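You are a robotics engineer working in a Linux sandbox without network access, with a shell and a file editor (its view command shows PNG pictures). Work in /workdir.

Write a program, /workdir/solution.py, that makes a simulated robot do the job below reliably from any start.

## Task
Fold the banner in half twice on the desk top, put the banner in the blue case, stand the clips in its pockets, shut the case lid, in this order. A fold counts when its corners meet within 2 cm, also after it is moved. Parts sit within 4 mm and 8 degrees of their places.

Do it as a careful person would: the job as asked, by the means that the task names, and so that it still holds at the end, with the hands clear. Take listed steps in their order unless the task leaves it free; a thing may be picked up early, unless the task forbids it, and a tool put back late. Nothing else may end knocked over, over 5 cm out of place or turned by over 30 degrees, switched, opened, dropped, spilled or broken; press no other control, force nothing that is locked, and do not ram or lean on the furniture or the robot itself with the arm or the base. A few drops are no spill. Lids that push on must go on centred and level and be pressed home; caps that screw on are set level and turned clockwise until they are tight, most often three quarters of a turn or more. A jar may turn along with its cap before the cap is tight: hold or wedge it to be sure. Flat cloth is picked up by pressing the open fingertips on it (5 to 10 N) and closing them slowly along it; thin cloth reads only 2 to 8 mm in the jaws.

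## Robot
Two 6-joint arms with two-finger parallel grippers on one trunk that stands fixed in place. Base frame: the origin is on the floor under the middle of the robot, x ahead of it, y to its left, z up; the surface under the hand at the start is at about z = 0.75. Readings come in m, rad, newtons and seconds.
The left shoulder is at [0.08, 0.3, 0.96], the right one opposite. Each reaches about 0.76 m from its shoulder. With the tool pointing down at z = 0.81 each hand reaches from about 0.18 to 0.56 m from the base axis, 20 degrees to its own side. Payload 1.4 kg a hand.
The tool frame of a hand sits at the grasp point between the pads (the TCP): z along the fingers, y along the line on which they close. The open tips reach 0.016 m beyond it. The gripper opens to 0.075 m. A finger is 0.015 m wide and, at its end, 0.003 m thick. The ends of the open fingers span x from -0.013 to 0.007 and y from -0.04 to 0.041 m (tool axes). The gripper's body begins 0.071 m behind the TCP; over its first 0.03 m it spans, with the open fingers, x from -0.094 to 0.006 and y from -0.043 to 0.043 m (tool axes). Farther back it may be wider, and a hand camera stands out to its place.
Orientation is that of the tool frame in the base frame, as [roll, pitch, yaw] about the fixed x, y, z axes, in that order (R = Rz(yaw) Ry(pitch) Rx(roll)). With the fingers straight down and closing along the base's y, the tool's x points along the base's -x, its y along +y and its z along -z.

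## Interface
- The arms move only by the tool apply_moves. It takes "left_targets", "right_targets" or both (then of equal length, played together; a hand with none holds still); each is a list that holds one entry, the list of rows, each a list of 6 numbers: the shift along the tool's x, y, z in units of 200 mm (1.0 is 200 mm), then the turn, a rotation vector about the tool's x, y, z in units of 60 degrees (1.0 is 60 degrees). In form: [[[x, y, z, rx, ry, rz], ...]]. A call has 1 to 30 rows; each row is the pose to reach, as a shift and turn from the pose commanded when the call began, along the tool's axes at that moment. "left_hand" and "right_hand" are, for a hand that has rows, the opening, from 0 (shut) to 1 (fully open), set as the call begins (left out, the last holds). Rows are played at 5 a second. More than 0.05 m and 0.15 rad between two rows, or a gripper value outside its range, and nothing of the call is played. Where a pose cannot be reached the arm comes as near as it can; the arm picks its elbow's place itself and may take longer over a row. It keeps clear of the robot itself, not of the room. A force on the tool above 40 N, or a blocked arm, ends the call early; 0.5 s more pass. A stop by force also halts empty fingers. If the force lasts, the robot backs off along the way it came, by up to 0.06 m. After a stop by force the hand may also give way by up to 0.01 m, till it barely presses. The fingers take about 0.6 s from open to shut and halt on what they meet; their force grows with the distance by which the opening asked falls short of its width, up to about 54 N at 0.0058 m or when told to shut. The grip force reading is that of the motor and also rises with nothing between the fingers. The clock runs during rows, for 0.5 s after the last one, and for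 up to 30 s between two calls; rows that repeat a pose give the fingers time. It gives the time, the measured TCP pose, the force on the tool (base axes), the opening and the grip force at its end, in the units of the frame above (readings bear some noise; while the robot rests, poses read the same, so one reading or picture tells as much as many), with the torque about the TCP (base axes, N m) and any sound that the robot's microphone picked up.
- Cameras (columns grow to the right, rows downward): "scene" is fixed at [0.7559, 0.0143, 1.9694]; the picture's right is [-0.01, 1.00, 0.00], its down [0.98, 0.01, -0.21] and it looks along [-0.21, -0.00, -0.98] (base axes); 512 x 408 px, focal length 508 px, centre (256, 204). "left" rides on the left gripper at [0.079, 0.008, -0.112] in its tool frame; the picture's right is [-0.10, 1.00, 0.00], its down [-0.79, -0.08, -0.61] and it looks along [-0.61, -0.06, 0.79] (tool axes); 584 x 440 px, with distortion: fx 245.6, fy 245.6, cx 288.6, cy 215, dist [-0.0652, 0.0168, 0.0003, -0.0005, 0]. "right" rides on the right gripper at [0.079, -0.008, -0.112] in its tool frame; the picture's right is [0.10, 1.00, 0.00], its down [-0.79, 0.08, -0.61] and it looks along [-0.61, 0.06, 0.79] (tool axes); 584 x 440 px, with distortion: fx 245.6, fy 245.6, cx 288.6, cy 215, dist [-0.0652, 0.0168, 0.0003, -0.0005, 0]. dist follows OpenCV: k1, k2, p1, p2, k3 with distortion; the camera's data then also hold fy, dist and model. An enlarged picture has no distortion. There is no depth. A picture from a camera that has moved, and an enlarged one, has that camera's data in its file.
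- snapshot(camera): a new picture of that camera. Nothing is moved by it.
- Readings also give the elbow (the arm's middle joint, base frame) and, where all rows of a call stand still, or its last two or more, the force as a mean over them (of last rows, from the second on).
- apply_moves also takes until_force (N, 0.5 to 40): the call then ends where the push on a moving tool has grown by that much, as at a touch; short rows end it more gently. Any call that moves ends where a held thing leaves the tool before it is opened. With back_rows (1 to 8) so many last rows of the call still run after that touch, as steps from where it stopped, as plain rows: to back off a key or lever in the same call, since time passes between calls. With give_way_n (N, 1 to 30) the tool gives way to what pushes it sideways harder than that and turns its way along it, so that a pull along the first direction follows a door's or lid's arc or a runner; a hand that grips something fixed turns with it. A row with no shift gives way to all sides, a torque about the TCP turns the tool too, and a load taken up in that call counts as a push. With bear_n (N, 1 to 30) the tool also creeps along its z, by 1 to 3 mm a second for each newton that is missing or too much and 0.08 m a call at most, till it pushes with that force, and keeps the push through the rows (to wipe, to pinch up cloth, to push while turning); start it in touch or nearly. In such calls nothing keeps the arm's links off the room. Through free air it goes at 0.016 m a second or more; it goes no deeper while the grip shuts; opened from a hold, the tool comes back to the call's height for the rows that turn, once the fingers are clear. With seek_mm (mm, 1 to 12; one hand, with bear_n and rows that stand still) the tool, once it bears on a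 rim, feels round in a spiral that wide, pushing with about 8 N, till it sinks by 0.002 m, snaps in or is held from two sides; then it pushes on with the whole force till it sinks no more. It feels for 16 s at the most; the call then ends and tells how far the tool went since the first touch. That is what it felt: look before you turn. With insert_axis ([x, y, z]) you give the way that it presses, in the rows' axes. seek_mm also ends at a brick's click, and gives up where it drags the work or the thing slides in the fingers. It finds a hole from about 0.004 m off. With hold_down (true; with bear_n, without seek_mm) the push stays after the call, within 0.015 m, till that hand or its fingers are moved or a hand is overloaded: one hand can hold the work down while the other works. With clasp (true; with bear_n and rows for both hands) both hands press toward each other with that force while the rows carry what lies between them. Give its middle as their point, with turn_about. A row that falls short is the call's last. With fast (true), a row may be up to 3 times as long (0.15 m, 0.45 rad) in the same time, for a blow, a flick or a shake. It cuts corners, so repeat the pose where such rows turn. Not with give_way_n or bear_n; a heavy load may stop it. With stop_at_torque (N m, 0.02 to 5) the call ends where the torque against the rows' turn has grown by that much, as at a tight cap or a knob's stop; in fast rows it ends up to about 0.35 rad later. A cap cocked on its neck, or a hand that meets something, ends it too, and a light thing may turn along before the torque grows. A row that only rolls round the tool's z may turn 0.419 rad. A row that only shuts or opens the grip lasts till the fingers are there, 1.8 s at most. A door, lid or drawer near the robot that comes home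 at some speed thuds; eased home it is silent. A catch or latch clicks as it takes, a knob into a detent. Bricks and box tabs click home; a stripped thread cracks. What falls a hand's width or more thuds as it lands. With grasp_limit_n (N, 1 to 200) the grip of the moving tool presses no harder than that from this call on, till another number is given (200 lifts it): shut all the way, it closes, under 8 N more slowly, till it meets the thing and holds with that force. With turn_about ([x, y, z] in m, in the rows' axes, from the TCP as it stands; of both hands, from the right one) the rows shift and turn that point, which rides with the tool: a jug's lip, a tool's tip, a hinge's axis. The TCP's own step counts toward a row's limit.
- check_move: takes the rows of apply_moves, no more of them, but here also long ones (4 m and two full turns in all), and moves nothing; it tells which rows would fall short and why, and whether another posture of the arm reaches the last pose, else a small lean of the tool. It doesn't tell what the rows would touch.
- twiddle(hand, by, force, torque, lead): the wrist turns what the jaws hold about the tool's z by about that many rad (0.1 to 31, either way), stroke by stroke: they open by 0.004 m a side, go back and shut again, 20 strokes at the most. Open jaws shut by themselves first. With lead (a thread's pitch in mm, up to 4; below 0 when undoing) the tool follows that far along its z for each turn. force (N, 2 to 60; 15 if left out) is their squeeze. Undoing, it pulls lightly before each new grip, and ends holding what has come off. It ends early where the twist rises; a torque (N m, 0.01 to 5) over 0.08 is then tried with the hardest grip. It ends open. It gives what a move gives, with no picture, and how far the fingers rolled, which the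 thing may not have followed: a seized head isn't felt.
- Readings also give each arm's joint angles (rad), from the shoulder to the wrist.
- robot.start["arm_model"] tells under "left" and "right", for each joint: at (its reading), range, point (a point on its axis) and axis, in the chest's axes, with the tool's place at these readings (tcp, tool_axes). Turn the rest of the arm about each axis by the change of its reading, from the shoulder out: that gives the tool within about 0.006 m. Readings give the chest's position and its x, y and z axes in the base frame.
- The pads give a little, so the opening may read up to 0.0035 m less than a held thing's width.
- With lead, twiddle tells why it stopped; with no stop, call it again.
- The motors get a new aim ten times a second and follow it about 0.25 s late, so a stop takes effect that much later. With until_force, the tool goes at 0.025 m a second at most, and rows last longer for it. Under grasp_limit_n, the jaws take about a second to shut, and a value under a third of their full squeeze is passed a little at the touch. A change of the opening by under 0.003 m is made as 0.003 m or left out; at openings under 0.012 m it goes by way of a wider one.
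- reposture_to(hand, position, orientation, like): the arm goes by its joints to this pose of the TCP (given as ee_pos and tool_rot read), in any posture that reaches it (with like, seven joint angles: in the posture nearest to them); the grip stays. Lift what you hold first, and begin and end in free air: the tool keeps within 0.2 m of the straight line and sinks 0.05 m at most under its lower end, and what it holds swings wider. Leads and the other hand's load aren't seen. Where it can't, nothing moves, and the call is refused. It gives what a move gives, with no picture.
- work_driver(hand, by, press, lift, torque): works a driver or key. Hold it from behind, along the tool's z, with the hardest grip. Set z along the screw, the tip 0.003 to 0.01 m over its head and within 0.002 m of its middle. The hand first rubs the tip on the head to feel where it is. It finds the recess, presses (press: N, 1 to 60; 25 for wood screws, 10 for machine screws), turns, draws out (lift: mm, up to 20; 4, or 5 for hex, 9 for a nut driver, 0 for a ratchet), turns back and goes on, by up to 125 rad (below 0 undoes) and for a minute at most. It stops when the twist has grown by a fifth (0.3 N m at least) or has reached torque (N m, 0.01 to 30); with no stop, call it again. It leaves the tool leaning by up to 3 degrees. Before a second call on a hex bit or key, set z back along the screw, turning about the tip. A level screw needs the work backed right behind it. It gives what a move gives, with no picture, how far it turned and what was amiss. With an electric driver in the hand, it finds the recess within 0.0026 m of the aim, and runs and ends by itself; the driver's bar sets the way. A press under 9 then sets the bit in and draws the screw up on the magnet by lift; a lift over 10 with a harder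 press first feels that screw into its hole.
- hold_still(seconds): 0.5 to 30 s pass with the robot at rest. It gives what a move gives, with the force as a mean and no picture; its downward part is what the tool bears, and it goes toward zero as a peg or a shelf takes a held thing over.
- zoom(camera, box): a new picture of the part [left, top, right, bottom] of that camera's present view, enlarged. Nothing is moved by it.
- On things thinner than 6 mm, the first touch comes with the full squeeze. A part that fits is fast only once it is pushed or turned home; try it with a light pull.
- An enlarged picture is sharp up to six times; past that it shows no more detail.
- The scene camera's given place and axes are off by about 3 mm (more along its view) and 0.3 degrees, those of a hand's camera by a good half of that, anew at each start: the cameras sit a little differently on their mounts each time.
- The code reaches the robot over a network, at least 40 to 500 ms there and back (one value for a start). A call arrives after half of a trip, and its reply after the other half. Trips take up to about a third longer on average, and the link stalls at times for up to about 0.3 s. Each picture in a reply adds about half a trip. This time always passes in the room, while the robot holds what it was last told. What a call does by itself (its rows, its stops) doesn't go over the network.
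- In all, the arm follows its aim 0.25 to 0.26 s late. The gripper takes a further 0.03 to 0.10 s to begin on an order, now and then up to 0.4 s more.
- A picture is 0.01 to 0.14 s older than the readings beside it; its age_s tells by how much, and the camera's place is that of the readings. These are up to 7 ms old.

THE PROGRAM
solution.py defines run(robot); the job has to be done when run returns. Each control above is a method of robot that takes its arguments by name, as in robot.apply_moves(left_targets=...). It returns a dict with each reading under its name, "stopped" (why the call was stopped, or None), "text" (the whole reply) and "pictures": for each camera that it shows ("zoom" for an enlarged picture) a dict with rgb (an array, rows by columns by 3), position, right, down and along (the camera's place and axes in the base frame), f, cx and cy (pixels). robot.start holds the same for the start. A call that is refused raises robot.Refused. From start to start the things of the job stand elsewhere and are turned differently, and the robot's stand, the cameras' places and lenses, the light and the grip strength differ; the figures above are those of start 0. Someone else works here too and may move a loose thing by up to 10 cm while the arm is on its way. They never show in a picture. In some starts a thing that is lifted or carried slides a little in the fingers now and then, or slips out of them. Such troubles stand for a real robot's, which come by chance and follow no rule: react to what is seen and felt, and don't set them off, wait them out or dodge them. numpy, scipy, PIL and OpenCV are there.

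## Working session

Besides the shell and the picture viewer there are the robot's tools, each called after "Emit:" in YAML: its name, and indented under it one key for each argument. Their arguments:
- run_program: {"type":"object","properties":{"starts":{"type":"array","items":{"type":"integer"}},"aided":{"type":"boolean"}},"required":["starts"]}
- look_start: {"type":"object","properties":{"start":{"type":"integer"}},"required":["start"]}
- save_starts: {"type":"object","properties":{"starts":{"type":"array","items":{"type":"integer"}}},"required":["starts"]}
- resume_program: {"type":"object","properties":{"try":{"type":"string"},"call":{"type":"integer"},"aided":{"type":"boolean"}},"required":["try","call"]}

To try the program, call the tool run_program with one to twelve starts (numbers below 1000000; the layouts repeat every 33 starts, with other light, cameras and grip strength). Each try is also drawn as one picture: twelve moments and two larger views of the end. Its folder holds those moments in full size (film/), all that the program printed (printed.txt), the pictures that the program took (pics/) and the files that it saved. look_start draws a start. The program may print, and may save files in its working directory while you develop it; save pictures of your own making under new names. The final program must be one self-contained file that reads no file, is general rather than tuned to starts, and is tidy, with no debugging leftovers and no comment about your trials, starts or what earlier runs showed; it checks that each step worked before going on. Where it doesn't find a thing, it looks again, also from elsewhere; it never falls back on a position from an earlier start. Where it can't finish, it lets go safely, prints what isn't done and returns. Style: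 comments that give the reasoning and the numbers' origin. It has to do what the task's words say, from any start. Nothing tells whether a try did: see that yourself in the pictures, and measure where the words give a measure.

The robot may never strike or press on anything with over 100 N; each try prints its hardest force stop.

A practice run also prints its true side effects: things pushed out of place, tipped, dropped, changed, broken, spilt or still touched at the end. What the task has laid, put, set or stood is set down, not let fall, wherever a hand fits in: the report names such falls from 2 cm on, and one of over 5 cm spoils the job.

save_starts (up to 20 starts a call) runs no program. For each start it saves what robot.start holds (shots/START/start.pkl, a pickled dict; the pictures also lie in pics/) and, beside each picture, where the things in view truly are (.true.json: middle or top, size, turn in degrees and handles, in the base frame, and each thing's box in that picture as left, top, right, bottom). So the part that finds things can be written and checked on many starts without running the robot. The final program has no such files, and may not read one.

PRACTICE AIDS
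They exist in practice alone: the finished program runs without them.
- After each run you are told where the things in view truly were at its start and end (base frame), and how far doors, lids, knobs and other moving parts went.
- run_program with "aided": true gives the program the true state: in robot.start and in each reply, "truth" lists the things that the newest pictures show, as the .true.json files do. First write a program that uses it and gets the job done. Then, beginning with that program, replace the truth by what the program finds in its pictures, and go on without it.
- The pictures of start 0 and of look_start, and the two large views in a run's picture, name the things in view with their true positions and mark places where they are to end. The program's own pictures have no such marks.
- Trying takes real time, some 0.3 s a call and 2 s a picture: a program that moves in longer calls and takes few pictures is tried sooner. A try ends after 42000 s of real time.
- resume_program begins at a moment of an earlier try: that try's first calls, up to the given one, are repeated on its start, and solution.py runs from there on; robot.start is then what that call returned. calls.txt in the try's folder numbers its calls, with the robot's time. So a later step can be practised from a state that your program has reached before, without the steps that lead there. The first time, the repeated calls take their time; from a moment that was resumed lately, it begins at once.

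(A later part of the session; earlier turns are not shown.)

```bash
cd /workdir && cat src/60_fold.py && cat dev/e24.py && cat dev/mock.py
```

```text
# ---------------------------------------------------------------------------------------------
# Folding
# ---------------------------------------------------------------------------------------------

OVERDRAW = 0.03  # the folded banner is drawn on by this much while it is laid down, which pulls it straight
KEEL_DRAG = 0.05  # drawn this far by the middle of its crease, the strip's halves swing back and raise a ridge between them


def leaning_aside(hand, axes, lean):
    """These axes with the wrist swung toward the hand's own side."""
    return turn([-SIDE[hand] * lean, 0, 0]) @ axes


class Folder(Spreader):
    """Each fold: pinch a pleat at both ends of its line and lift it, so that the halves hang down alike, then lay them down.

    The corners are never gripped: they hang free and trail side by side.
    """

    def drawing_up(self, grasp, lane):
        """Stations that let the hanging halves down before the desk's edge, draw them up over it and round into a lane.

        Set down on the desk's top instead, the lower half's edge would often be tucked under.
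        """
        drop, inside = grasp.drop, np.sign(lane.slant) * (grasp.span / 2 + PLEAT_INSET)
        pivot = lane.point(-OVERDRAW, inside)
        slants = np.linspace(0, lane.slant, 1 + int(np.ceil(abs(lane.slant) / 0.3)))
        arc = [Lane(pivot - inside * across(heading(slant)), slant) for slant in slants]
        brink = self.edge - arc[0].origin[0]
        over = [(brink - self.overhang, drop + 0.04), (brink - self.overhang, drop - 0.04), (brink + 0.3 * drop, drop - 0.045)]
        # The heights follow the curve in which a dragged cloth hangs.
        down = [(0.82 * drop - OVERDRAW / 2, 0.42 * drop), (drop - 0.012, 0.025), (drop, 0.012)]
        return ([(arc[0], *station) for station in over] + [(way, 0.58 * drop, 0.68 * drop) for way in arc]
                + [(lane, *station) for station in down])

    def best_fold_lane(self, grasp, lanes, onward, least=np.inf):
        def hardest(lane):
            stations = self.drawing_up(grasp, lane)
            return stations[-1], stations[1], stations[-3]

        return self.best_lane(grasp, lanes, hardest, onward, least)

    def lay_folded(self, grasp, lane):
        """Lift the pleat that both hands hold and lay the halves down in the lane. Returns whether they held on."""
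        arms, stations = self.arms, self.drawing_up(grasp, lane)
        # Straight up at first, so that neither half is rolled over on the desk.
        lifted = {hand: fingertips_at(hand, at(fingertips(arms.aim[hand]), 0.8 * grasp.drop), arms.aim[hand][1]) for hand in HANDS}
        if not (self.carry([lifted], 0.12) and self.hang(grasp, *stations[0]) and self.carry([arms.aim], wait=5)):
            return False
        dbg_halves(self, 'still', stations[0][0])
        if not self.carry([grasp.poses(*station) for station in stations[1:]], 0.1):
            return False
        dbg_halves(self, 'down', lane)
        self.release(dict.fromkeys(HANDS, lane.ahead), 0.04)
        return True

    def fold_once(self, sheet):
        """Long side onto long side. Returns the strip if the corners meet, else None."""
        best, least = None, np.inf
        onward = lru_cache(None)(lambda lane: pinching_cost(self.keel_pinches(lane, SHORT / 2)))
        lanes = self.lanes((LONG, LONG), SHORT / 2, [0.0], (0.035, 0.06))
        for pinches in islice(self.pairs(sheet.on_sides(SHORT / 2), ON_FLAT, PLEAT), 8):
            grasp = Grasp.of(pinches, SHORT / 2 - PLEAT_HEIGHT)
            lane, cost = self.best_fold_lane(grasp, lanes, onward, least - pinching_cost(pinches))
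            if lane:
                best, least = (pinches, grasp, lane), cost + pinching_cost(pinches)
        log('plan', best and ([(mm(p.tip.place), round(np.degrees(p.yaw)), p.tilt) for p in best[0]], mm(best[2].origin)), round(least, 1))
        if best and self.pinch(best[0], flat=True):
            self.lay_folded(*best[1:])
        self.let_go()
        strip = self.measure()
        return strip if dbg_fold(self, 1, strip) else None

    def packet_pinch(self, tip):
        """The right hand's best pinch at the middle of the packet's side, with the packet to the fingers' left, or None."""
        return next((p for p in self.pinch_choices("right", tip, ON_PACKET, SCOOP, 4) if p.closing @ across(heading(p.yaw)) > 0), None)

    def keel_pinches(self, strip, depth):
        """The left hand's pinch at the middle of the crease, and the right hand's across from it once that has been drawn on."""
        tips = strip.ends(depth)[0], Tip.side(strip.point(KEEL_DRAG + 0.004), strip.ahead)
        choices = [[p for p in self.pinch_choices(hand, tip, ON_FLAT, PLEAT, 2) if abs(p.yaw) < 1] for hand, tip in zip(HANDS, tips)]
        return [pinches[0] for pinches in choices] if all(choices) else None

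    def ease_of_stowing(self, lane):
        """What it costs to take the packet by its crease and to steer it into the case, where it lies in a lane."""
        crease = lane.ends(LONG / 2)[0]
        pinch = self.packet_pinch(crease)
        return pinching_cost(pinch and [pinch]) + 2 * abs(lane.slant + np.pi / 2) + 5 * abs(crease.place[0] - self.case.place[0] - BAY_X)

    def fold_again(self, strip):
        """One end of the strip onto the other. Returns the packet if the corners meet, else None.

        From above, the fingers would catch only the upper layer at the open side. So the pleat is begun at the crease,
        where the layers are one, and raised right across before the second hand takes it.
        """
        arms, pinches = self.arms, self.keel_pinches(strip, strip.depth)
        if pinches is None:
            return None
        far, near = pinches
        held = far.anchor + KEEL_DRAG * strip.ahead
        # So near each other, the hands have to lean apart.
        grasp = Grasp({hand: tool(np.pi / 2, -0.45 * SIDE[hand]) for hand in HANDS}, {"left": 0.0, "right": 0.0}, LONG / 2 - PLEAT_HEIGHT)
        grasp = grasp.spanning(norm(held - near.anchor))
        lanes = self.lanes((SHORT / 2, SHORT / 2), LONG / 2, np.arange(-1.5, -0.5, 0.15), (0.04, 0.07))
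        lane, cost = self.best_fold_lane(grasp, lanes, self.ease_of_stowing)
        asides = [fingertips_at("left", at(held, 0.012), leaning_aside("left", far.pose(0)[1], lean)) for lean in np.arange(0, 1.0, 0.1)]
        aside = max(asides, key=lambda pose: round(min(ARM_ROOM + 0.005, *(between_arms({"left": pose, "right": near.pose(rise)}) for rise in (0, 0.05, 0.1))), 3))
        log('plan', [(mm(p.tip.place), round(np.degrees(p.yaw)), p.tilt) for p in pinches], mm(lane.origin), round(lane.slant, 2), round(cost, 1), 'aside', [pose is aside for pose in asides].index(True))
        if self.pinch([far], flat=True) and not dbg_keel(self, 'pleat', strip):
            drawn = far.pose(0.01, KEEL_DRAG * strip.ahead, 1)
            if not (arms.go("left", drawn, aside, speed=[0.05, 0.15]) or dbg_keel(self, 'drawn', strip)) and self.pinch([near], True, self.keel_depth):
                dbg_keel(self, 'taken', strip)
                self.lay_folded(grasp, lane)
        self.let_go()
        packet = self.measure(lane.slant)
        return packet if dbg_fold(self, 2, packet) else None
def main(robot):
    CAP[0]=720
    a,e=begin(robot)
    if CK:
        a.adrift|=set(HANDS)
        for h in HANDS: a.regain(h)
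    clips,cloth=ClipHands(a,e),Stower(a,e)
    cloth.enough=3; cloth.keel_depth=0.008
    flat=cloth.measure() if CK else cloth.spread(12,clips.clear_lane)
    strip=cloth.fold_once(flat)
    packet=strip and cloth.fold_again(strip)
    if packet: log('STOW RESULT',cloth.stow(packet))
    cloth.let_go()
"""kinematic mock: python3 dev/mock.py START  (runs solution.py)"""
import sys,os,pickle,json,time
os.environ["OMP_NUM_THREADS"]=os.environ["OPENBLAS_NUM_THREADS"]="1"
os.makedirs('/tmp/mock',exist_ok=True)
exec(open('/workdir/solution.py').read())
np.set_printoptions(precision=3,suppress=True,linewidth=200)
class Mock:
    class Refused(Exception): pass
    def __init__(s,n,clipsonly=False):
        s.start=pickle.load(open(f'/workdir/shots/{n}/start.pkl','rb'))
        T=json.load(open(f'/workdir/shots/{n}/pics/000_scene.true.json'))['things']; s.start['truth']=T
        l=[x for x in T if x['name']=='case lid'][0]; s.case=Case(l['pivot'][0]-.131,l['pivot'][1],0)
        s.clips=[[np.array([*x['centre'][:2],.75]),yawed(np.radians(x['yaw']))] for x in T if 'clip' in x['name']]
        s.cmd={h:(np.array(s.start[h+'_ee_pos']),Rotation.from_euler('xyz',s.start[h+'_tool_rot']).as_matrix()) for h in HANDS}
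        s.q={h:joints_for(h,*s.cmd[h])[0] for h in HANDS}; s.gap={h:.075 for h in HANDS}; s.held={}; s.t=0
        s.cam={}
        for h in HANDS:
            p=s.start['pictures'][h]; o,R=s.cmd[h]; s.cam[h]=(R.T@(np.array(p['position'])-o),[R.T@np.array(p[k]) for k in('right','down','along')])
        s.o=s.case.place+[-.175,0]; s.stage=0; s.minclear=1
        s.polys=[[(.12,.47),(.18,.48),(.25,.53),(.33,.5),(.33,.38),(.2,.4),(.17,.45)],[(.12,.24),(.17,.3),(.15,.5),(.07,.5),(.06,.32)],
                 [(.26,.2),(.26,.68),(.03,.53),(.08,.44),(.03,.36)],[(.04,.19),(.3,.22),(.3,.56),(.04,.59)],[(.04,.19),(.34,.19),(.34,.59),(.04,.59)],[(.04,.19),(.19,.19),(.19,.59),(.04,.59)],[(.04,.19),(.19,.19),(.19,.39),(.04,.39)],[(.13,-.1),(.28,-.1),(.28,.1),(.13,.1)]]
    def lp(s,P): return np.array([s.lane.point(*p) for p in P])
    def stripes(s):
        return []
    def poly(s):
        if s.stage==0: return np.array(s.polys[0])+s.o
        if s.stage==1: return pose_for(s.holder,s.q[s.holder])[0][:2]+SIDE[s.holder]*np.array([(0,-.36),(.06,-.26),(.04,-.12),(-.04,-.12),(-.06,-.26)])
        if s.stage==2: return s.lp([(.24,-.25),(.24,.25),(0,.085),(.06,0),(0,-.085)])
        if s.stage==3: return s.lp([(0,-.209),(.255,-.209),(.255,.209),(0,.209)])
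        if s.stage==4: return s.lp([(0,-.21),(.147,-.21),(.147,.21),(0,.21)])
        if s.stage==5: return s.lp([(0,-.074),(.205,-.074),(.205,.074),(0,.074)])
        return np.array([(.131,-.1),(.281,-.1),(.281,.1),(.131,.1)])+s.o
    def state(s):
        r=dict(time=round(s.t,1),stopped=None,text='',pictures={})
        for h in HANDS:
            p,R=pose_for(h,s.q[h]); r.update({h+'_ee_pos':p.tolist(),h+'_tool_rot':Rotation.from_matrix(R).as_euler('xyz').tolist(),h+'_finger_gap':s.gap[h],h+'_force':[0,0,0],h+'_joint angles':[0]*7,h+'_elbow':arm_spheres(h,(p,R))[0][0].tolist()})
        return r
    def reposture_to(s,hand,position,orientation,like=None):
        s.cmd[hand]=(np.array(position),Rotation.from_euler('xyz',orientation).as_matrix()); s.q[hand]=joints_for(hand,*s.cmd[hand])[0]; s.t+=1; return s.state()
    def hold_still(s,seconds): s.t+=seconds; return s.state()
    def apply_moves(s,**k):
        n=0
        for h in HANDS:
            p,R=pose_for(h,s.q[h])
            if h+'_hand' in k and k[h+'_hand']*.075>0.001 and h not in s.held: s.gap[h]=k[h+'_hand']*.075
            if h+'_hand' in k:
                assert h+'_targets' in k
                g=k[h+'_hand']*.075
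                if g==0 and s.gap[h]>0.001 and h not in s.held:
                    near=[c for c in s.clips if norm(c[0]+[0,0,.025]-p)<.03]
                    if near: c=near[0]; s.held[h]=(c,R.T@(c[0]-p),R.T@c[1]); s.gap[h]=.024
                    elif p[2]<.79: s.held[h]='cloth'; s.gap[h]=.002; s.stage+= s.stage in(0,5)
                    elif norm(p-s.case.on_lid(.27))<.02: s.held[h]='lid'; s.gap[h]=.06
                    else: s.gap[h]=0
                elif g>0:
                    s.held.pop(h,None)
                    s.gap[h]=g
            if h+'_targets' in k:
                rows=np.array(k[h+'_targets'][0]); assert 1<=len(rows)<=30 and n in(0,len(rows)); n=len(rows); o,A=s.cmd[h]; last=(o,A)
                for r in rows:
                    pose=(o+A@r[:3]*.2,A@turn(r[3:]*np.pi/3))
                    if stride(last,pose)>(.15 if k.get('fast') else .05): raise s.Refused('row too long')
                    last=pose; q=joints_for(h,*pose)[0]; s.q[h]=np.clip(s.q[h],q-JOINT_DRAG/.8,q+JOINT_DRAG/.8); now=pose_for(h,s.q[h])
                    if s.held.get(h)=='lid': v=s.case.local(now[0])-HINGE; s.case.lid=np.arctan2(v[2],-v[0]); s.case.lid*=s.case.lid>.15
                    c=s.case.clearance(h,now,False)
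                    if c<0.01 and s.held.get(h)!='lid' and s.case.lid>1: log('MOCK near lid',h,round(c,3),now[0].round(3))
                    low=arm_spheres(h,now); z=(low[0][:,2]-low[1])[[5,6,7,8,9,14,15]].min()
                    if z<.757: log('MOCK low',h,round(z,3))
                    bb=np.linalg.norm(np.maximum(np.abs(low[0]-[0,0,.45])-[.163,.44,.4],0),axis=1)-low[1]
                    if bb.min()<0.005: log('MOCK beam',h,round(bb.min(),3),bb.argmin())
                s.cmd[h]=last
                if isinstance(s.held.get(h),tuple): c,dp,dR=s.held[h]; p,R=pose_for(h,s.q[h]); c[0],c[1]=p+R@dp,R@dR; c[0][2]=max(c[0][2],.754 if norm(p[:2]-s.case.place)<.16 else .75)
        a,b=(arm_spheres(h,pose_for(h,s.q[h])) for h in HANDS); d=(np.linalg.norm(a[0][:,None]-b[0],axis=-1)-a[1][:,None]-b[1]).min()
        if d<0.01: log('MOCK arms near',round(d,3))
        s.t+=.2*n+.7; return s.state()
    def render(s,pic,shape):
        pic=dict(pic,rgb=np.zeros(shape+(3,),np.uint8)); c=Camera(pic)
        px=np.stack(np.meshgrid(np.arange(shape[1]),np.arange(shape[0])),-1).reshape(-1,2); rays=c.rays(px)
        rgb=np.tile([150.,135,110],(len(px),1)); depth=np.full(len(px),np.inf)
        cs=s.case.solid()
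        if s.stage>=6: k=np.flatnonzero((cs.paints==1)&(abs(cs.halves[:,1]-POCKET_HALF[1])<1e-4)); cs.middles[k,2]-=.0075
        parts=[(cs,[(150,150,160),(50,95,190)])]+[(CLIP.placed(*k),[0,(210,110,45)]) for k in s.clips]
        parts.append((Solid.of([([-.28,-.025,-.002],[-.258,.025,.002],1)],.01).placed(s.case.point(HINGE),turn([0,s.case.lid,0])),[0,(210,110,45)]))
        for so,col in parts:
            P=c.pixels(so.edges()[0]); m=((px>P.min(0)-9)&(px<P.max(0)+9)).all(1); i=np.flatnonzero(m)
            if len(i)==0: continue
            pa,d=so.trace(c.position,rays[i]); hit=d<depth[i]
            for v in (0,1): rgb[i[hit&(pa==v)]]=col[v]
            depth[i[hit]]=d[hit]
        m=np.zeros(shape,np.uint8); P=s.poly(); P=np.vstack([np.linspace(a,b,9) for a,b in zip(P,np.roll(P,-1,0))]); cv2.fillPoly(m,[(c.pixels([at(p,.003) for p in P])*8).round().astype(np.int32)],1,shift=3)
        rgb[(m.ravel()>0)&((depth==np.inf)|(s.stage>=6))]=(85,50,140)
        for P in s.stripes():
            m=np.zeros(shape,np.uint8); P=s.lp(P); P=np.vstack([np.linspace(a,b,9) for a,b in zip(P,np.roll(P,-1,0))]); cv2.fillPoly(m,[(c.pixels([at(p,.003) for p in P])*8).round().astype(np.int32)],1,shift=3)
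            rgb[(m.ravel()>0)&(depth==np.inf)]=(170,160,190)
        pic['rgb']=cv2.GaussianBlur(rgb.reshape(shape+(3,)),(0,0),.7).astype(np.uint8); return pic
    def reply(s,k,pic):
        s.t+=.2; P=s.poly()
        return dict(time=round(s.t,1),pictures={k:pic},stopped=None,text='',truth=[dict(name='banner',own_corners=[at(p,0.004).round(3).tolist() for p in (P[[0,0,3,3]] if s.stage==4 else P[[0]*4] if s.stage>=5 else P[[0,2,7,9]] if len(P)==10 else P[:4])],lies_open=0,top_z=0)]+[dict(name='clip',centre=c[0].round(4).tolist(),yaw=round(np.degrees(bearing(c[1][:,0]))),tilt=0) for c in s.clips])
    def snapshot(s,camera):
        pic=dict(s.start['pictures'][camera])
        if camera!='scene':
            p,R=pose_for(camera,s.q[camera]); o,ax=s.cam[camera]; pic.update(position=p+R@o,right=R@ax[0],down=R@ax[1],along=R@ax[2])
        return s.reply(camera,s.render(pic,pic['rgb'].shape[:2]))
    def zoom(s,camera,box):
        p=dict(s.start['pictures']['scene']); k=min(512/(box[2]-box[0]),408/(box[3]-box[1]))
        p['f']*=k; p['cx']=(p['cx']-box[0])*k; p['cy']=(p['cy']-box[1])*k
        if 'fy' in p: p['fy']*=k
        return s.reply('zoom',s.render(p,(int(k*(box[3]-box[1])),int(k*(box[2]-box[0])))))
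_sp=ClothHands.span; ClothHands.span=lambda s:min(_sp(s),(0.39 if M.tails<2 else 0.475) if M.stage<2 else 0.38)
_ly=Spreader.lay; _tt=Spreader.take_tail; _bl=Folder.best_lane; _rl=Folder.release
def ly(s,grasp):
    r=_ly(s,grasp)
    if r: M.lane=r; M.stage=min(M.stage+1,3); log('MOCK stage',M.stage,'lane',mm(M.lane.origin-M.o),round(M.lane.slant,2))
    return r
def tt(s,h): M.holder=h; M.tails+=1; return _tt(s,h)
def bl(s,*k): r=_bl(s,*k); M.next=r[0] or M.next; return r
def rl(s,ways,opening=0.06):
    _rl(s,ways,opening)
    if opening==0.04 and M.folding: M.lane=M.next; M.stage+=1
Spreader.lay=ly; Spreader.take_tail=tt; Folder.best_lane=bl; Folder.release=rl; _fo=Folder.fold_once; Folder.fold_once=lambda s,k:setattr(M,'folding',1) or _fo(s,k); Mock.tails=Mock.passes=Mock.folding=0; Mock.holder='left'
n=int(sys.argv[1]); os.makedirs(f'/tmp/mock/{n}',exist_ok=True); os.chdir(f'/tmp/mock/{n}'); os.system('rm -f log.txt view*')
M=Mock(n); M.stage=int(sys.argv[2]) if len(sys.argv)>2 else 0
cv2.setNumThreads(1)
if os.environ.get('CLOTH'): ClipHands.stand_clips=ClipHands.clear_lane=LidHand.shut_lid=lambda s:None
run(M); print(open('log.txt').read() if os.path.exists('log.txt') else '')
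```

```bash
cd /workdir && cat src/10_motion.py
```

```text
import re
from copy import copy
from functools import lru_cache
from itertools import chain, islice, product

import numpy as np
import cv2
from scipy import ndimage
from scipy.optimize import least_squares
from scipy.spatial.transform import Rotation

# ---------------------------------------------------------------------------------------------
# Geometry of the arms
# ---------------------------------------------------------------------------------------------

HANDS = ("left", "right")
SIDE = {"left": 1.0, "right": -1.0}
OTHER = {"left": "right", "right": "left"}
DESK_Z = 0.75
TIP = 0.016  # the fingertips reach this far beyond the TCP
FULL_GAP = 0.075
ROW_TIME, LONGEST_ROW = 0.2, 0.125
UP = np.array([0.0, 0.0, 1.0])
POINTING_DOWN = np.diag([-1.0, 1.0, -1.0])

# Link sizes and joint ranges, read off robot.start["arm_model"].
ARM_ROOT = {hand: np.array([0.06, 0.3 * SIDE[hand]]) for hand in HANDS}
SHOULDER_OUT, SHOULDER_Z = 0.02, 0.96
UPPER_ARM, FOREARM, WRIST_LINK, ELBOW_ZERO = 0.264, 0.2523, 0.074, 0.240
WRIST_TO_TCP = np.array([0.0437, 0.0, 0.1664])
JOINT_LOW = np.array([-2.58, -1.536, 0.30, -1.536, -1.536, -2.059])
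JOINT_HIGH = np.array([2.58, 2.059, 3.054, 1.536, 1.536, 2.059])
# Where there is a choice the elbow is kept bent: stretched, its friction can read as a force of 40 N on the tool.
ELBOW_BENT = 0.58
MOST_TWIST = 1.92  # of the hand's yaw from the arm's own direction: the last joint's range, less a margin
# Friction stops each joint short of its command; this is four fifths of that angle, so as not to overshoot.
JOINT_DRAG = np.radians([0.25, 1.0, 0.8, 0.6, 0.35, 0.6])
# Spheres (x, y, z, radius in the tool's axes) round wrist, gripper, fingers and camera, sized from pictures.
HAND_SPHERES = np.array([[-0.044, 0, -0.166, 0.045], [-0.044, 0, -0.115, 0.052], [-0.04, 0.035, -0.07, 0.035],
                         [-0.04, -0.035, -0.07, 0.035], [-0.02, 0.035, -0.03, 0.022], [-0.02, -0.035, -0.03, 0.022],
                         [-0.003, 0.025, 0.004, 0.012], [-0.003, -0.025, 0.004, 0.012], [0.035, 0, -0.125, 0.022],
                         [0.079, 0, -0.112, 0.025]])
# The robot refuses poses that it reckons too near to itself; these margins cover how its reckoning differs from the spheres.
ARM_ROOM, TRUNK_ROOM = 0.02, 0.015
# Reasons for a stop that a sticking joint can also set off.
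FALSE_ALARMS = ("arm was blocked", "fell short")


class Trouble(Exception):
    """A step failed in a way that the program cannot mend."""


def unit(v):
    return np.asarray(v, float) / (np.linalg.norm(v) + 1e-12)


def norm(v):
    return float(np.linalg.norm(v))


def wrap(angle, period=2 * np.pi):
    return (angle + period / 2) % period - period / 2


def bearing(v):
    return float(np.arctan2(v[1], v[0]))


def heading(angle):
    return np.array([np.cos(angle), np.sin(angle)])


def across(v):
    """The plane vector v turned a quarter turn to the left."""
    return np.array([-v[1], v[0]])


def at(xy, height):
    """The point this high above the desk."""
    return np.array([xy[0], xy[1], DESK_Z + height])


def turn(rotvec):
    return cv2.Rodrigues(np.asarray(rotvec, float))[0]


def yawed(yaw):
    return turn(UP * yaw)


def turn_between(a, b):
    """Rotation vector, in base axes, that takes orientation a to b."""
    return Rotation.from_matrix(b @ a.T).as_rotvec()


def tool(yaw, tilt=0.0, toward=None):
    """Fingers down, closing across the direction yaw, then swung out by tilt toward a bearing."""
    toward = yaw if toward is None else toward
    axis = np.array([np.sin(toward), -np.cos(toward), 0.0])
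    return turn(axis * tilt) @ turn(UP * yaw) @ POINTING_DOWN


def outward(hand, point):
    """The bearing of a point as seen from the arm's first joint."""
    return bearing(np.asarray(point)[:2] - ARM_ROOT[hand])


def joints_for(hand, position, axes):
    """Inverse kinematics: the six joint angles, and by how far (m) the pose is beyond the stretched arm."""
    wrist = position - axes @ WRIST_TO_TCP
    swing = outward(hand, wrist)
    local = turn(-UP * swing) @ axes
    sideways = np.arcsin(np.clip(local[1, 2], -1, 1))
    pitch = np.arctan2(local[0, 2], local[2, 2]) % (2 * np.pi)
    roll = bearing(((turn([0, pitch, 0]) @ turn([-sideways, 0, 0])).T @ local)[:, 0])
    out = norm(wrist[:2] - ARM_ROOT[hand]) - SHOULDER_OUT - WRIST_LINK * np.sin(pitch)
    up = wrist[2] - SHOULDER_Z - WRIST_LINK * np.cos(pitch)
    span = np.hypot(out, up)
    bend = np.arccos(np.clip((span**2 - UPPER_ARM**2 - FOREARM**2) / (2 * UPPER_ARM * FOREARM), -1, 1))
    shoulder = np.arctan2(out, up) - np.arctan2(FOREARM * np.sin(bend), UPPER_ARM + FOREARM * np.cos(bend))
    elbow = bend + ELBOW_ZERO
    joints = np.array([swing, shoulder, elbow, wrap(pitch - shoulder - elbow), sideways, roll])
    return joints, max(0.0, span - UPPER_ARM - FOREARM)


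def pose_for(hand, joints):
    """Forward kinematics."""
    swing, shoulder, elbow, wrist, sideways, roll = joints
    slopes = np.array([shoulder, shoulder + elbow - ELBOW_ZERO, shoulder + elbow + wrist])
    links = np.array([UPPER_ARM, FOREARM, WRIST_LINK])
    centre = np.append(ARM_ROOT[hand] + heading(swing) * (SHOULDER_OUT + links @ np.sin(slopes)),
                       SHOULDER_Z + links @ np.cos(slopes))
    axes = turn(UP * swing) @ turn([0, slopes[2], 0]) @ turn([-sideways, 0, 0]) @ turn(UP * roll)
    return centre + axes @ WRIST_TO_TCP, axes


def jacobian(hand, joints):
    """Shift and turn of the tool (rows) for each joint (columns)."""
    position, axes = pose_for(hand, joints)
    nudged = [pose_for(hand, joints + 1e-5 * step) for step in np.eye(6)]
    return np.array([np.append(p - position, turn_between(axes, r)) for p, r in nudged]).T / 1e-5


def joint_room(hand, position, axes, elbow=ELBOW_BENT):
    """How far (rad) the joint nearest to a limit stays from it at this pose; below 0 if out of reach."""
    joints, beyond = joints_for(hand, position, axes)
    return float(min(*(joints - JOINT_LOW), *(JOINT_HIGH - joints), joints[2] - elbow)) - 10 * beyond


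def blend(a, b, share):
    return a[0] + (b[0] - a[0]) * share, turn(turn_between(a[1], b[1]) * share) @ a[1]


def stride(a, b):
    """The distance between two poses; as in a row's limits, 3 rad count as a metre."""
    return max(norm(b[0] - a[0]), norm(turn_between(a[1], b[1])) / 3)


def within_reach(hand, pose, elbow=0.0):
    """The pose, with the fingers swung outward as far as it takes to keep the joints off their limits."""
    point, axes = pose
    pivot = np.append(-across(heading(outward(hand, point))), 0)
    best, most = pose, -np.inf
    for tilt in np.arange(0, 1.2, 0.03):
        leaning = turn(pivot * tilt) @ axes
        room = joint_room(hand, point, leaning, elbow)
        if room > 0.05:
            return point, leaning
        if room > most + 0.01:
            best, most = (point, leaning), room
    return best


def swung(hand, a, b, share):
    """A pose between a and b on an arc round the arm's root, on which no joint turns the long way round."""
    polar = [np.array([outward(hand, p), norm(p[:2] - ARM_ROOT[hand]), p[2]]) for p, _ in (a, b)]
    swing, radius, z = polar[0] + share * (polar[1] - polar[0])
    joints = [joints_for(hand, *pose)[0] for pose in (a, b)]
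    axes = pose_for(hand, joints[0] + share * (joints[1] - joints[0]))[1]
    return np.append(ARM_ROOT[hand] + radius * heading(swing), z), axes


def arm_spheres(hand, pose):
    """Middles and radii of spheres that hold the arm from the middle of the upper arm on."""
    point, axes = pose
    swing, shoulder, elbow, wrist = joints_for(hand, point, axes)[0][:4]

    def along(slope):
        return np.append(np.sin(slope) * heading(swing), np.cos(slope))

    joint = np.append(ARM_ROOT[hand] + SHOULDER_OUT * heading(swing), SHOULDER_Z) + UPPER_ARM * along(shoulder)
    forearm = joint + np.outer(np.linspace(0, FOREARM, 5), along(shoulder + elbow - ELBOW_ZERO))
    motor = point - axes @ WRIST_TO_TCP + 0.055 * along(shoulder + elbow + wrist - np.pi / 2)
    middles = np.vstack([forearm, motor, point + HAND_SPHERES[:, :3] @ axes.T, joint - 0.1 * along(shoulder)])
    return middles, np.concatenate([[0.065] + [0.05] * 4, [0.042], HAND_SPHERES[:, 3], [0.045]])


def between_arms(poses):
    """How far the two arms stay from each other."""
    (left, left_radii), (right, right_radii) = (arm_spheres(hand, poses[hand]) for hand in HANDS)
    return float((np.linalg.norm(left[:, None] - right, axis=-1) - left_radii[:, None] - right_radii).min())


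def off_trunk(hand, pose):
    """How far the hand stays from the beam that carries the arms, whose size is that which check_move keeps off."""
    middles, radii = arm_spheres(hand, pose)
    return float((np.linalg.norm(np.maximum(np.abs(middles) - [0.166, 0.44, 0.871], 0), axis=1) - radii).min())


def off_desk(hand, pose):
    """How far the gripper's body and the camera stay above the desk."""
    middles, radii = arm_spheres(hand, pose)
    return float((middles[:, 2] - radii)[radii >= 0.025].min() - DESK_Z)


def yaw_of(axes):
    """The yaw that tool() was given, for a tool that leans by less than a quarter turn."""
    lean = np.cross(axes[:, 2], -UP)
    return bearing(turn(unit(lean) * np.arccos(np.clip(-axes[2, 2], -1, 1))) @ -axes[:, 0])


def upright(hand, point, yaw=None, room=0.15):
    """The pose at a point with the fingers as near to vertical as the reach allows."""
    point, out = np.array(point, float), outward(hand, point)
    yaw = out if yaw is None else out + np.clip(wrap(yaw - out), -1.8, 1.8)
    poses = [(point, tool(yaw, tilt, out)) for tilt in np.arange(0, 1.6, 0.04)]
    rooms = [min(joint_room(hand, *pose), room) for pose in poses]
    return poses[int(np.argmax(rooms))]


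def fingertips(pose):
    return pose[0] + TIP * pose[1][:, 2]


def fingertips_at(hand, point, axes):
    """The pose with the fingertips at a point, its axes turned and swung outward no more than the joints require."""
    out = outward(hand, point)
    twist = wrap(yaw_of(axes) - out)
    axes = yawed(np.clip(twist, -MOST_TWIST, MOST_TWIST) - twist) @ axes
    best, most = None, -np.inf
    for tilt in np.arange(0, 1.6, 0.04):
        leaning = turn(np.append(-across(heading(out)), 0) * tilt) @ axes
        pose = point - TIP * leaning[:, 2], leaning
        room = joint_room(hand, *pose)
        if room > 0.11:
            return pose
        if room > most + 0.01:
            best, most = pose, room
    return best


def both_at(places, axes):
    """Poses for both hands' fingertips at these places, leaning apart as far as the arms need room."""
    pivot = np.append(across(unit((places["left"] - places["right"])[:2])), 0)
    best, most = None, -np.inf
    for lean in np.arange(0, 0.71, 0.1):
        poses = {hand: fingertips_at(hand, places[hand], turn(pivot * lean * SIDE[hand]) @ axes[hand]) for hand in HANDS}
        room = between_arms(poses)
        if room > ARM_ROOM:
            return poses
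        if room > most:
            best, most = poses, room
    return best


class Arms:
    """Moves the hands to true poses in the base frame, making up for the joints' zero errors and friction."""

    def __init__(self, robot):
        self.robot = robot
        self.state = robot.start
        self.zero_error = {hand: np.zeros(6) for hand in HANDS}
        self.sent, self.aim, self.lead = {}, {}, {}
        self.clicks, self.adrift = 0, set()
        for hand in HANDS:
            self.take_reading_as_aim(hand)

    def reading(self, hand):
        axes = Rotation.from_euler("xyz", self.state[hand + "_tool_rot"]).as_matrix()
        return np.array(self.state[hand + "_ee_pos"]), axes

    def joints(self, hand):
        return joints_for(hand, *self.reading(hand))[0] + self.zero_error[hand]

    def pose(self, hand):
        return pose_for(hand, self.joints(hand))

    def gap(self, hand):
        return self.state[hand + "_finger_gap"]

    def set_zero_error(self, hand, zero_error):
        self.aim[hand] = pose_for(hand, joints_for(hand, *self.aim[hand])[0] + zero_error - self.zero_error[hand])
        self.zero_error[hand] = zero_error

    def take_reading_as_aim(self, hand):
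        self.sent[hand], self.aim[hand], self.lead[hand] = self.reading(hand), self.pose(hand), np.zeros(6)

    def regain(self, hand):
        """Rows count from the commanded pose, which is only roughly known after a stop: this sets it anew, in free air."""
        if hand in self.adrift:
            point, axes = self.sent[hand]
            self.state = self.robot.reposture_to(hand=hand, position=point.tolist(), like=list(self.state[hand + "_joint angles"]),
                                                 orientation=Rotation.from_matrix(axes).as_euler("xyz").tolist())
            self.adrift.remove(hand)

    def _commands(self, hand, poses):
        """The poses to ask for: each joint's command leads by its drag in the direction in which it moves."""
        commands, before = [], joints_for(hand, *self.aim[hand])[0]
        for pose in poses:
            joints, lead = joints_for(hand, *pose)[0], self.lead[hand]
            self.lead[hand] = np.clip(lead + 3 * (joints - before), np.minimum(lead, -JOINT_DRAG), np.maximum(lead, JOINT_DRAG))
            commands.append(pose_for(hand, np.clip(joints + self.lead[hand] - self.zero_error[hand], JOINT_LOW, JOINT_HIGH)))
            before = joints
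        return commands

    def _play(self, rows, gaps=None, **options):
        """One call of apply_moves. Returns why it ended early, if it did."""
        commands = {hand: self._commands(hand, poses) for hand, poses in rows.items()}
        for hand, poses in commands.items():
            origin, axes = self.sent[hand]
            options[hand + "_targets"] = [[
                (axes.T @ (p - origin) / 0.2).tolist() + (axes.T @ turn_between(axes, r) / (np.pi / 3)).tolist()
                for p, r in poses]]
            if max(map(stride, [self.sent[hand]] + poses, poses)) > 0.049:
                options["fast"] = True
        for hand, gap in (gaps or {}).items():
            options[hand + "_hand"] = float(np.clip(gap / FULL_GAP, 0, 1))
        self.state = self.robot.apply_moves(**options)
        self.clicks += "click" in self.state["text"]
        stopped = self.state["stopped"]
        short = re.search(r"out of reach.*?row (\d+)", self.state["text"])
        if short and not stopped:
            stopped = f"fell short in row {short[1]}"
        for hand in HANDS if stopped else ():
            # A stop also makes an idle hand's present place its command.
            self.take_reading_as_aim(hand)
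            self.adrift.add(hand)
        for hand in () if stopped else rows:
            self.sent[hand], self.aim[hand] = commands[hand][-1], rows[hand][-1]
        return stopped

    def follow(self, paths, speed=0.2, gaps=None, wait=0, **options):
        """Move the hands in step through their waypoints; speed is in m/s, or a list with one for each leg."""
        legs = len(next(iter(paths.values())))
        rows = {hand: [] for hand in paths}
        for leg, pace in enumerate(np.broadcast_to(speed, legs)):
            ends = {hand: (path[leg - 1] if leg else self.aim[hand], path[leg]) for hand, path in paths.items()}
            count = max(1, int(np.ceil(max(stride(*pair) for pair in ends.values()) / (ROW_TIME * pace))))
            shares = np.arange(1, count + 1) / count
            if leg == legs - 1 and pace > 0.15:
                shares = np.insert(shares, -1, 1 - 0.25 / count)  # a gentle stop, as the wrist trails
            for hand, pair in ends.items():
                rows[hand] += [within_reach(hand, blend(*pair, share)) for share in shares]
        return self.play(rows, gaps, wait, **options)

    def play(self, rows, gaps=None, wait=0, despite=FALSE_ALARMS, **options):
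        """Any number of rows; a hand that has fewer waits for the other. A stop for a reason in despite is passed over once."""
        count = max(map(len, rows.values())) + wait
        steps = {hand: [self.aim[hand]] for hand in rows}
        for index in range(count):
            ends = {hand: (steps[hand][-1], poses[min(index, len(poses) - 1)]) for hand, poses in rows.items()}
            parts = 1 + int(max(stride(*pair) for pair in ends.values()) / LONGEST_ROW)
            for hand, pair in ends.items():
                steps[hand] += [blend(*pair, part / parts) for part in range(1, parts + 1)]
        for first in range(1, len(next(iter(steps.values()))), 30):
            stopped = self._play({hand: poses[first:first + 30] for hand, poses in steps.items()}, gaps, **options)
            row = re.search(r"in row (\d+)", stopped or "")
            if row and any(reason in stopped for reason in despite):
                rest = {hand: poses[min(first + int(row[1]), len(poses)) - 1:] for hand, poses in steps.items()}
                return self.play(rest, gaps, despite=(), **options)
            if stopped:
                return stopped
        return None

    def go(self, hand, *waypoints, gap=None, **options):
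        return self.follow({hand: list(waypoints)}, gaps=None if gap is None else {hand: gap}, **options)

    def grip(self, gaps, **options):
        return self.play({hand: [self.aim[hand]] for hand in gaps}, gaps, **options)

    def settle(self, hands, tolerance=0.001, tries=4):
        """Nudge the joints' commands till the hands, which must be free of contact, rest at their aims."""
        for _ in range(tries):
            off = [hand for hand in hands if stride(self.pose(hand), self.aim[hand]) > tolerance]
            if not off:
                return
            for hand in off:
                miss = joints_for(hand, *self.aim[hand])[0] - self.joints(hand)
                way = np.sign(miss)
                # A joint sticks till its command is a whole drag ahead; what it already has of that counts.
                lead = way * np.maximum(way * (self.lead[hand] + miss), 0.8 * JOINT_DRAG)
                self.lead[hand] = np.where(np.abs(miss) > 0.001, lead, self.lead[hand])
            self.play({hand: [self.aim[hand]] for hand in off})
```

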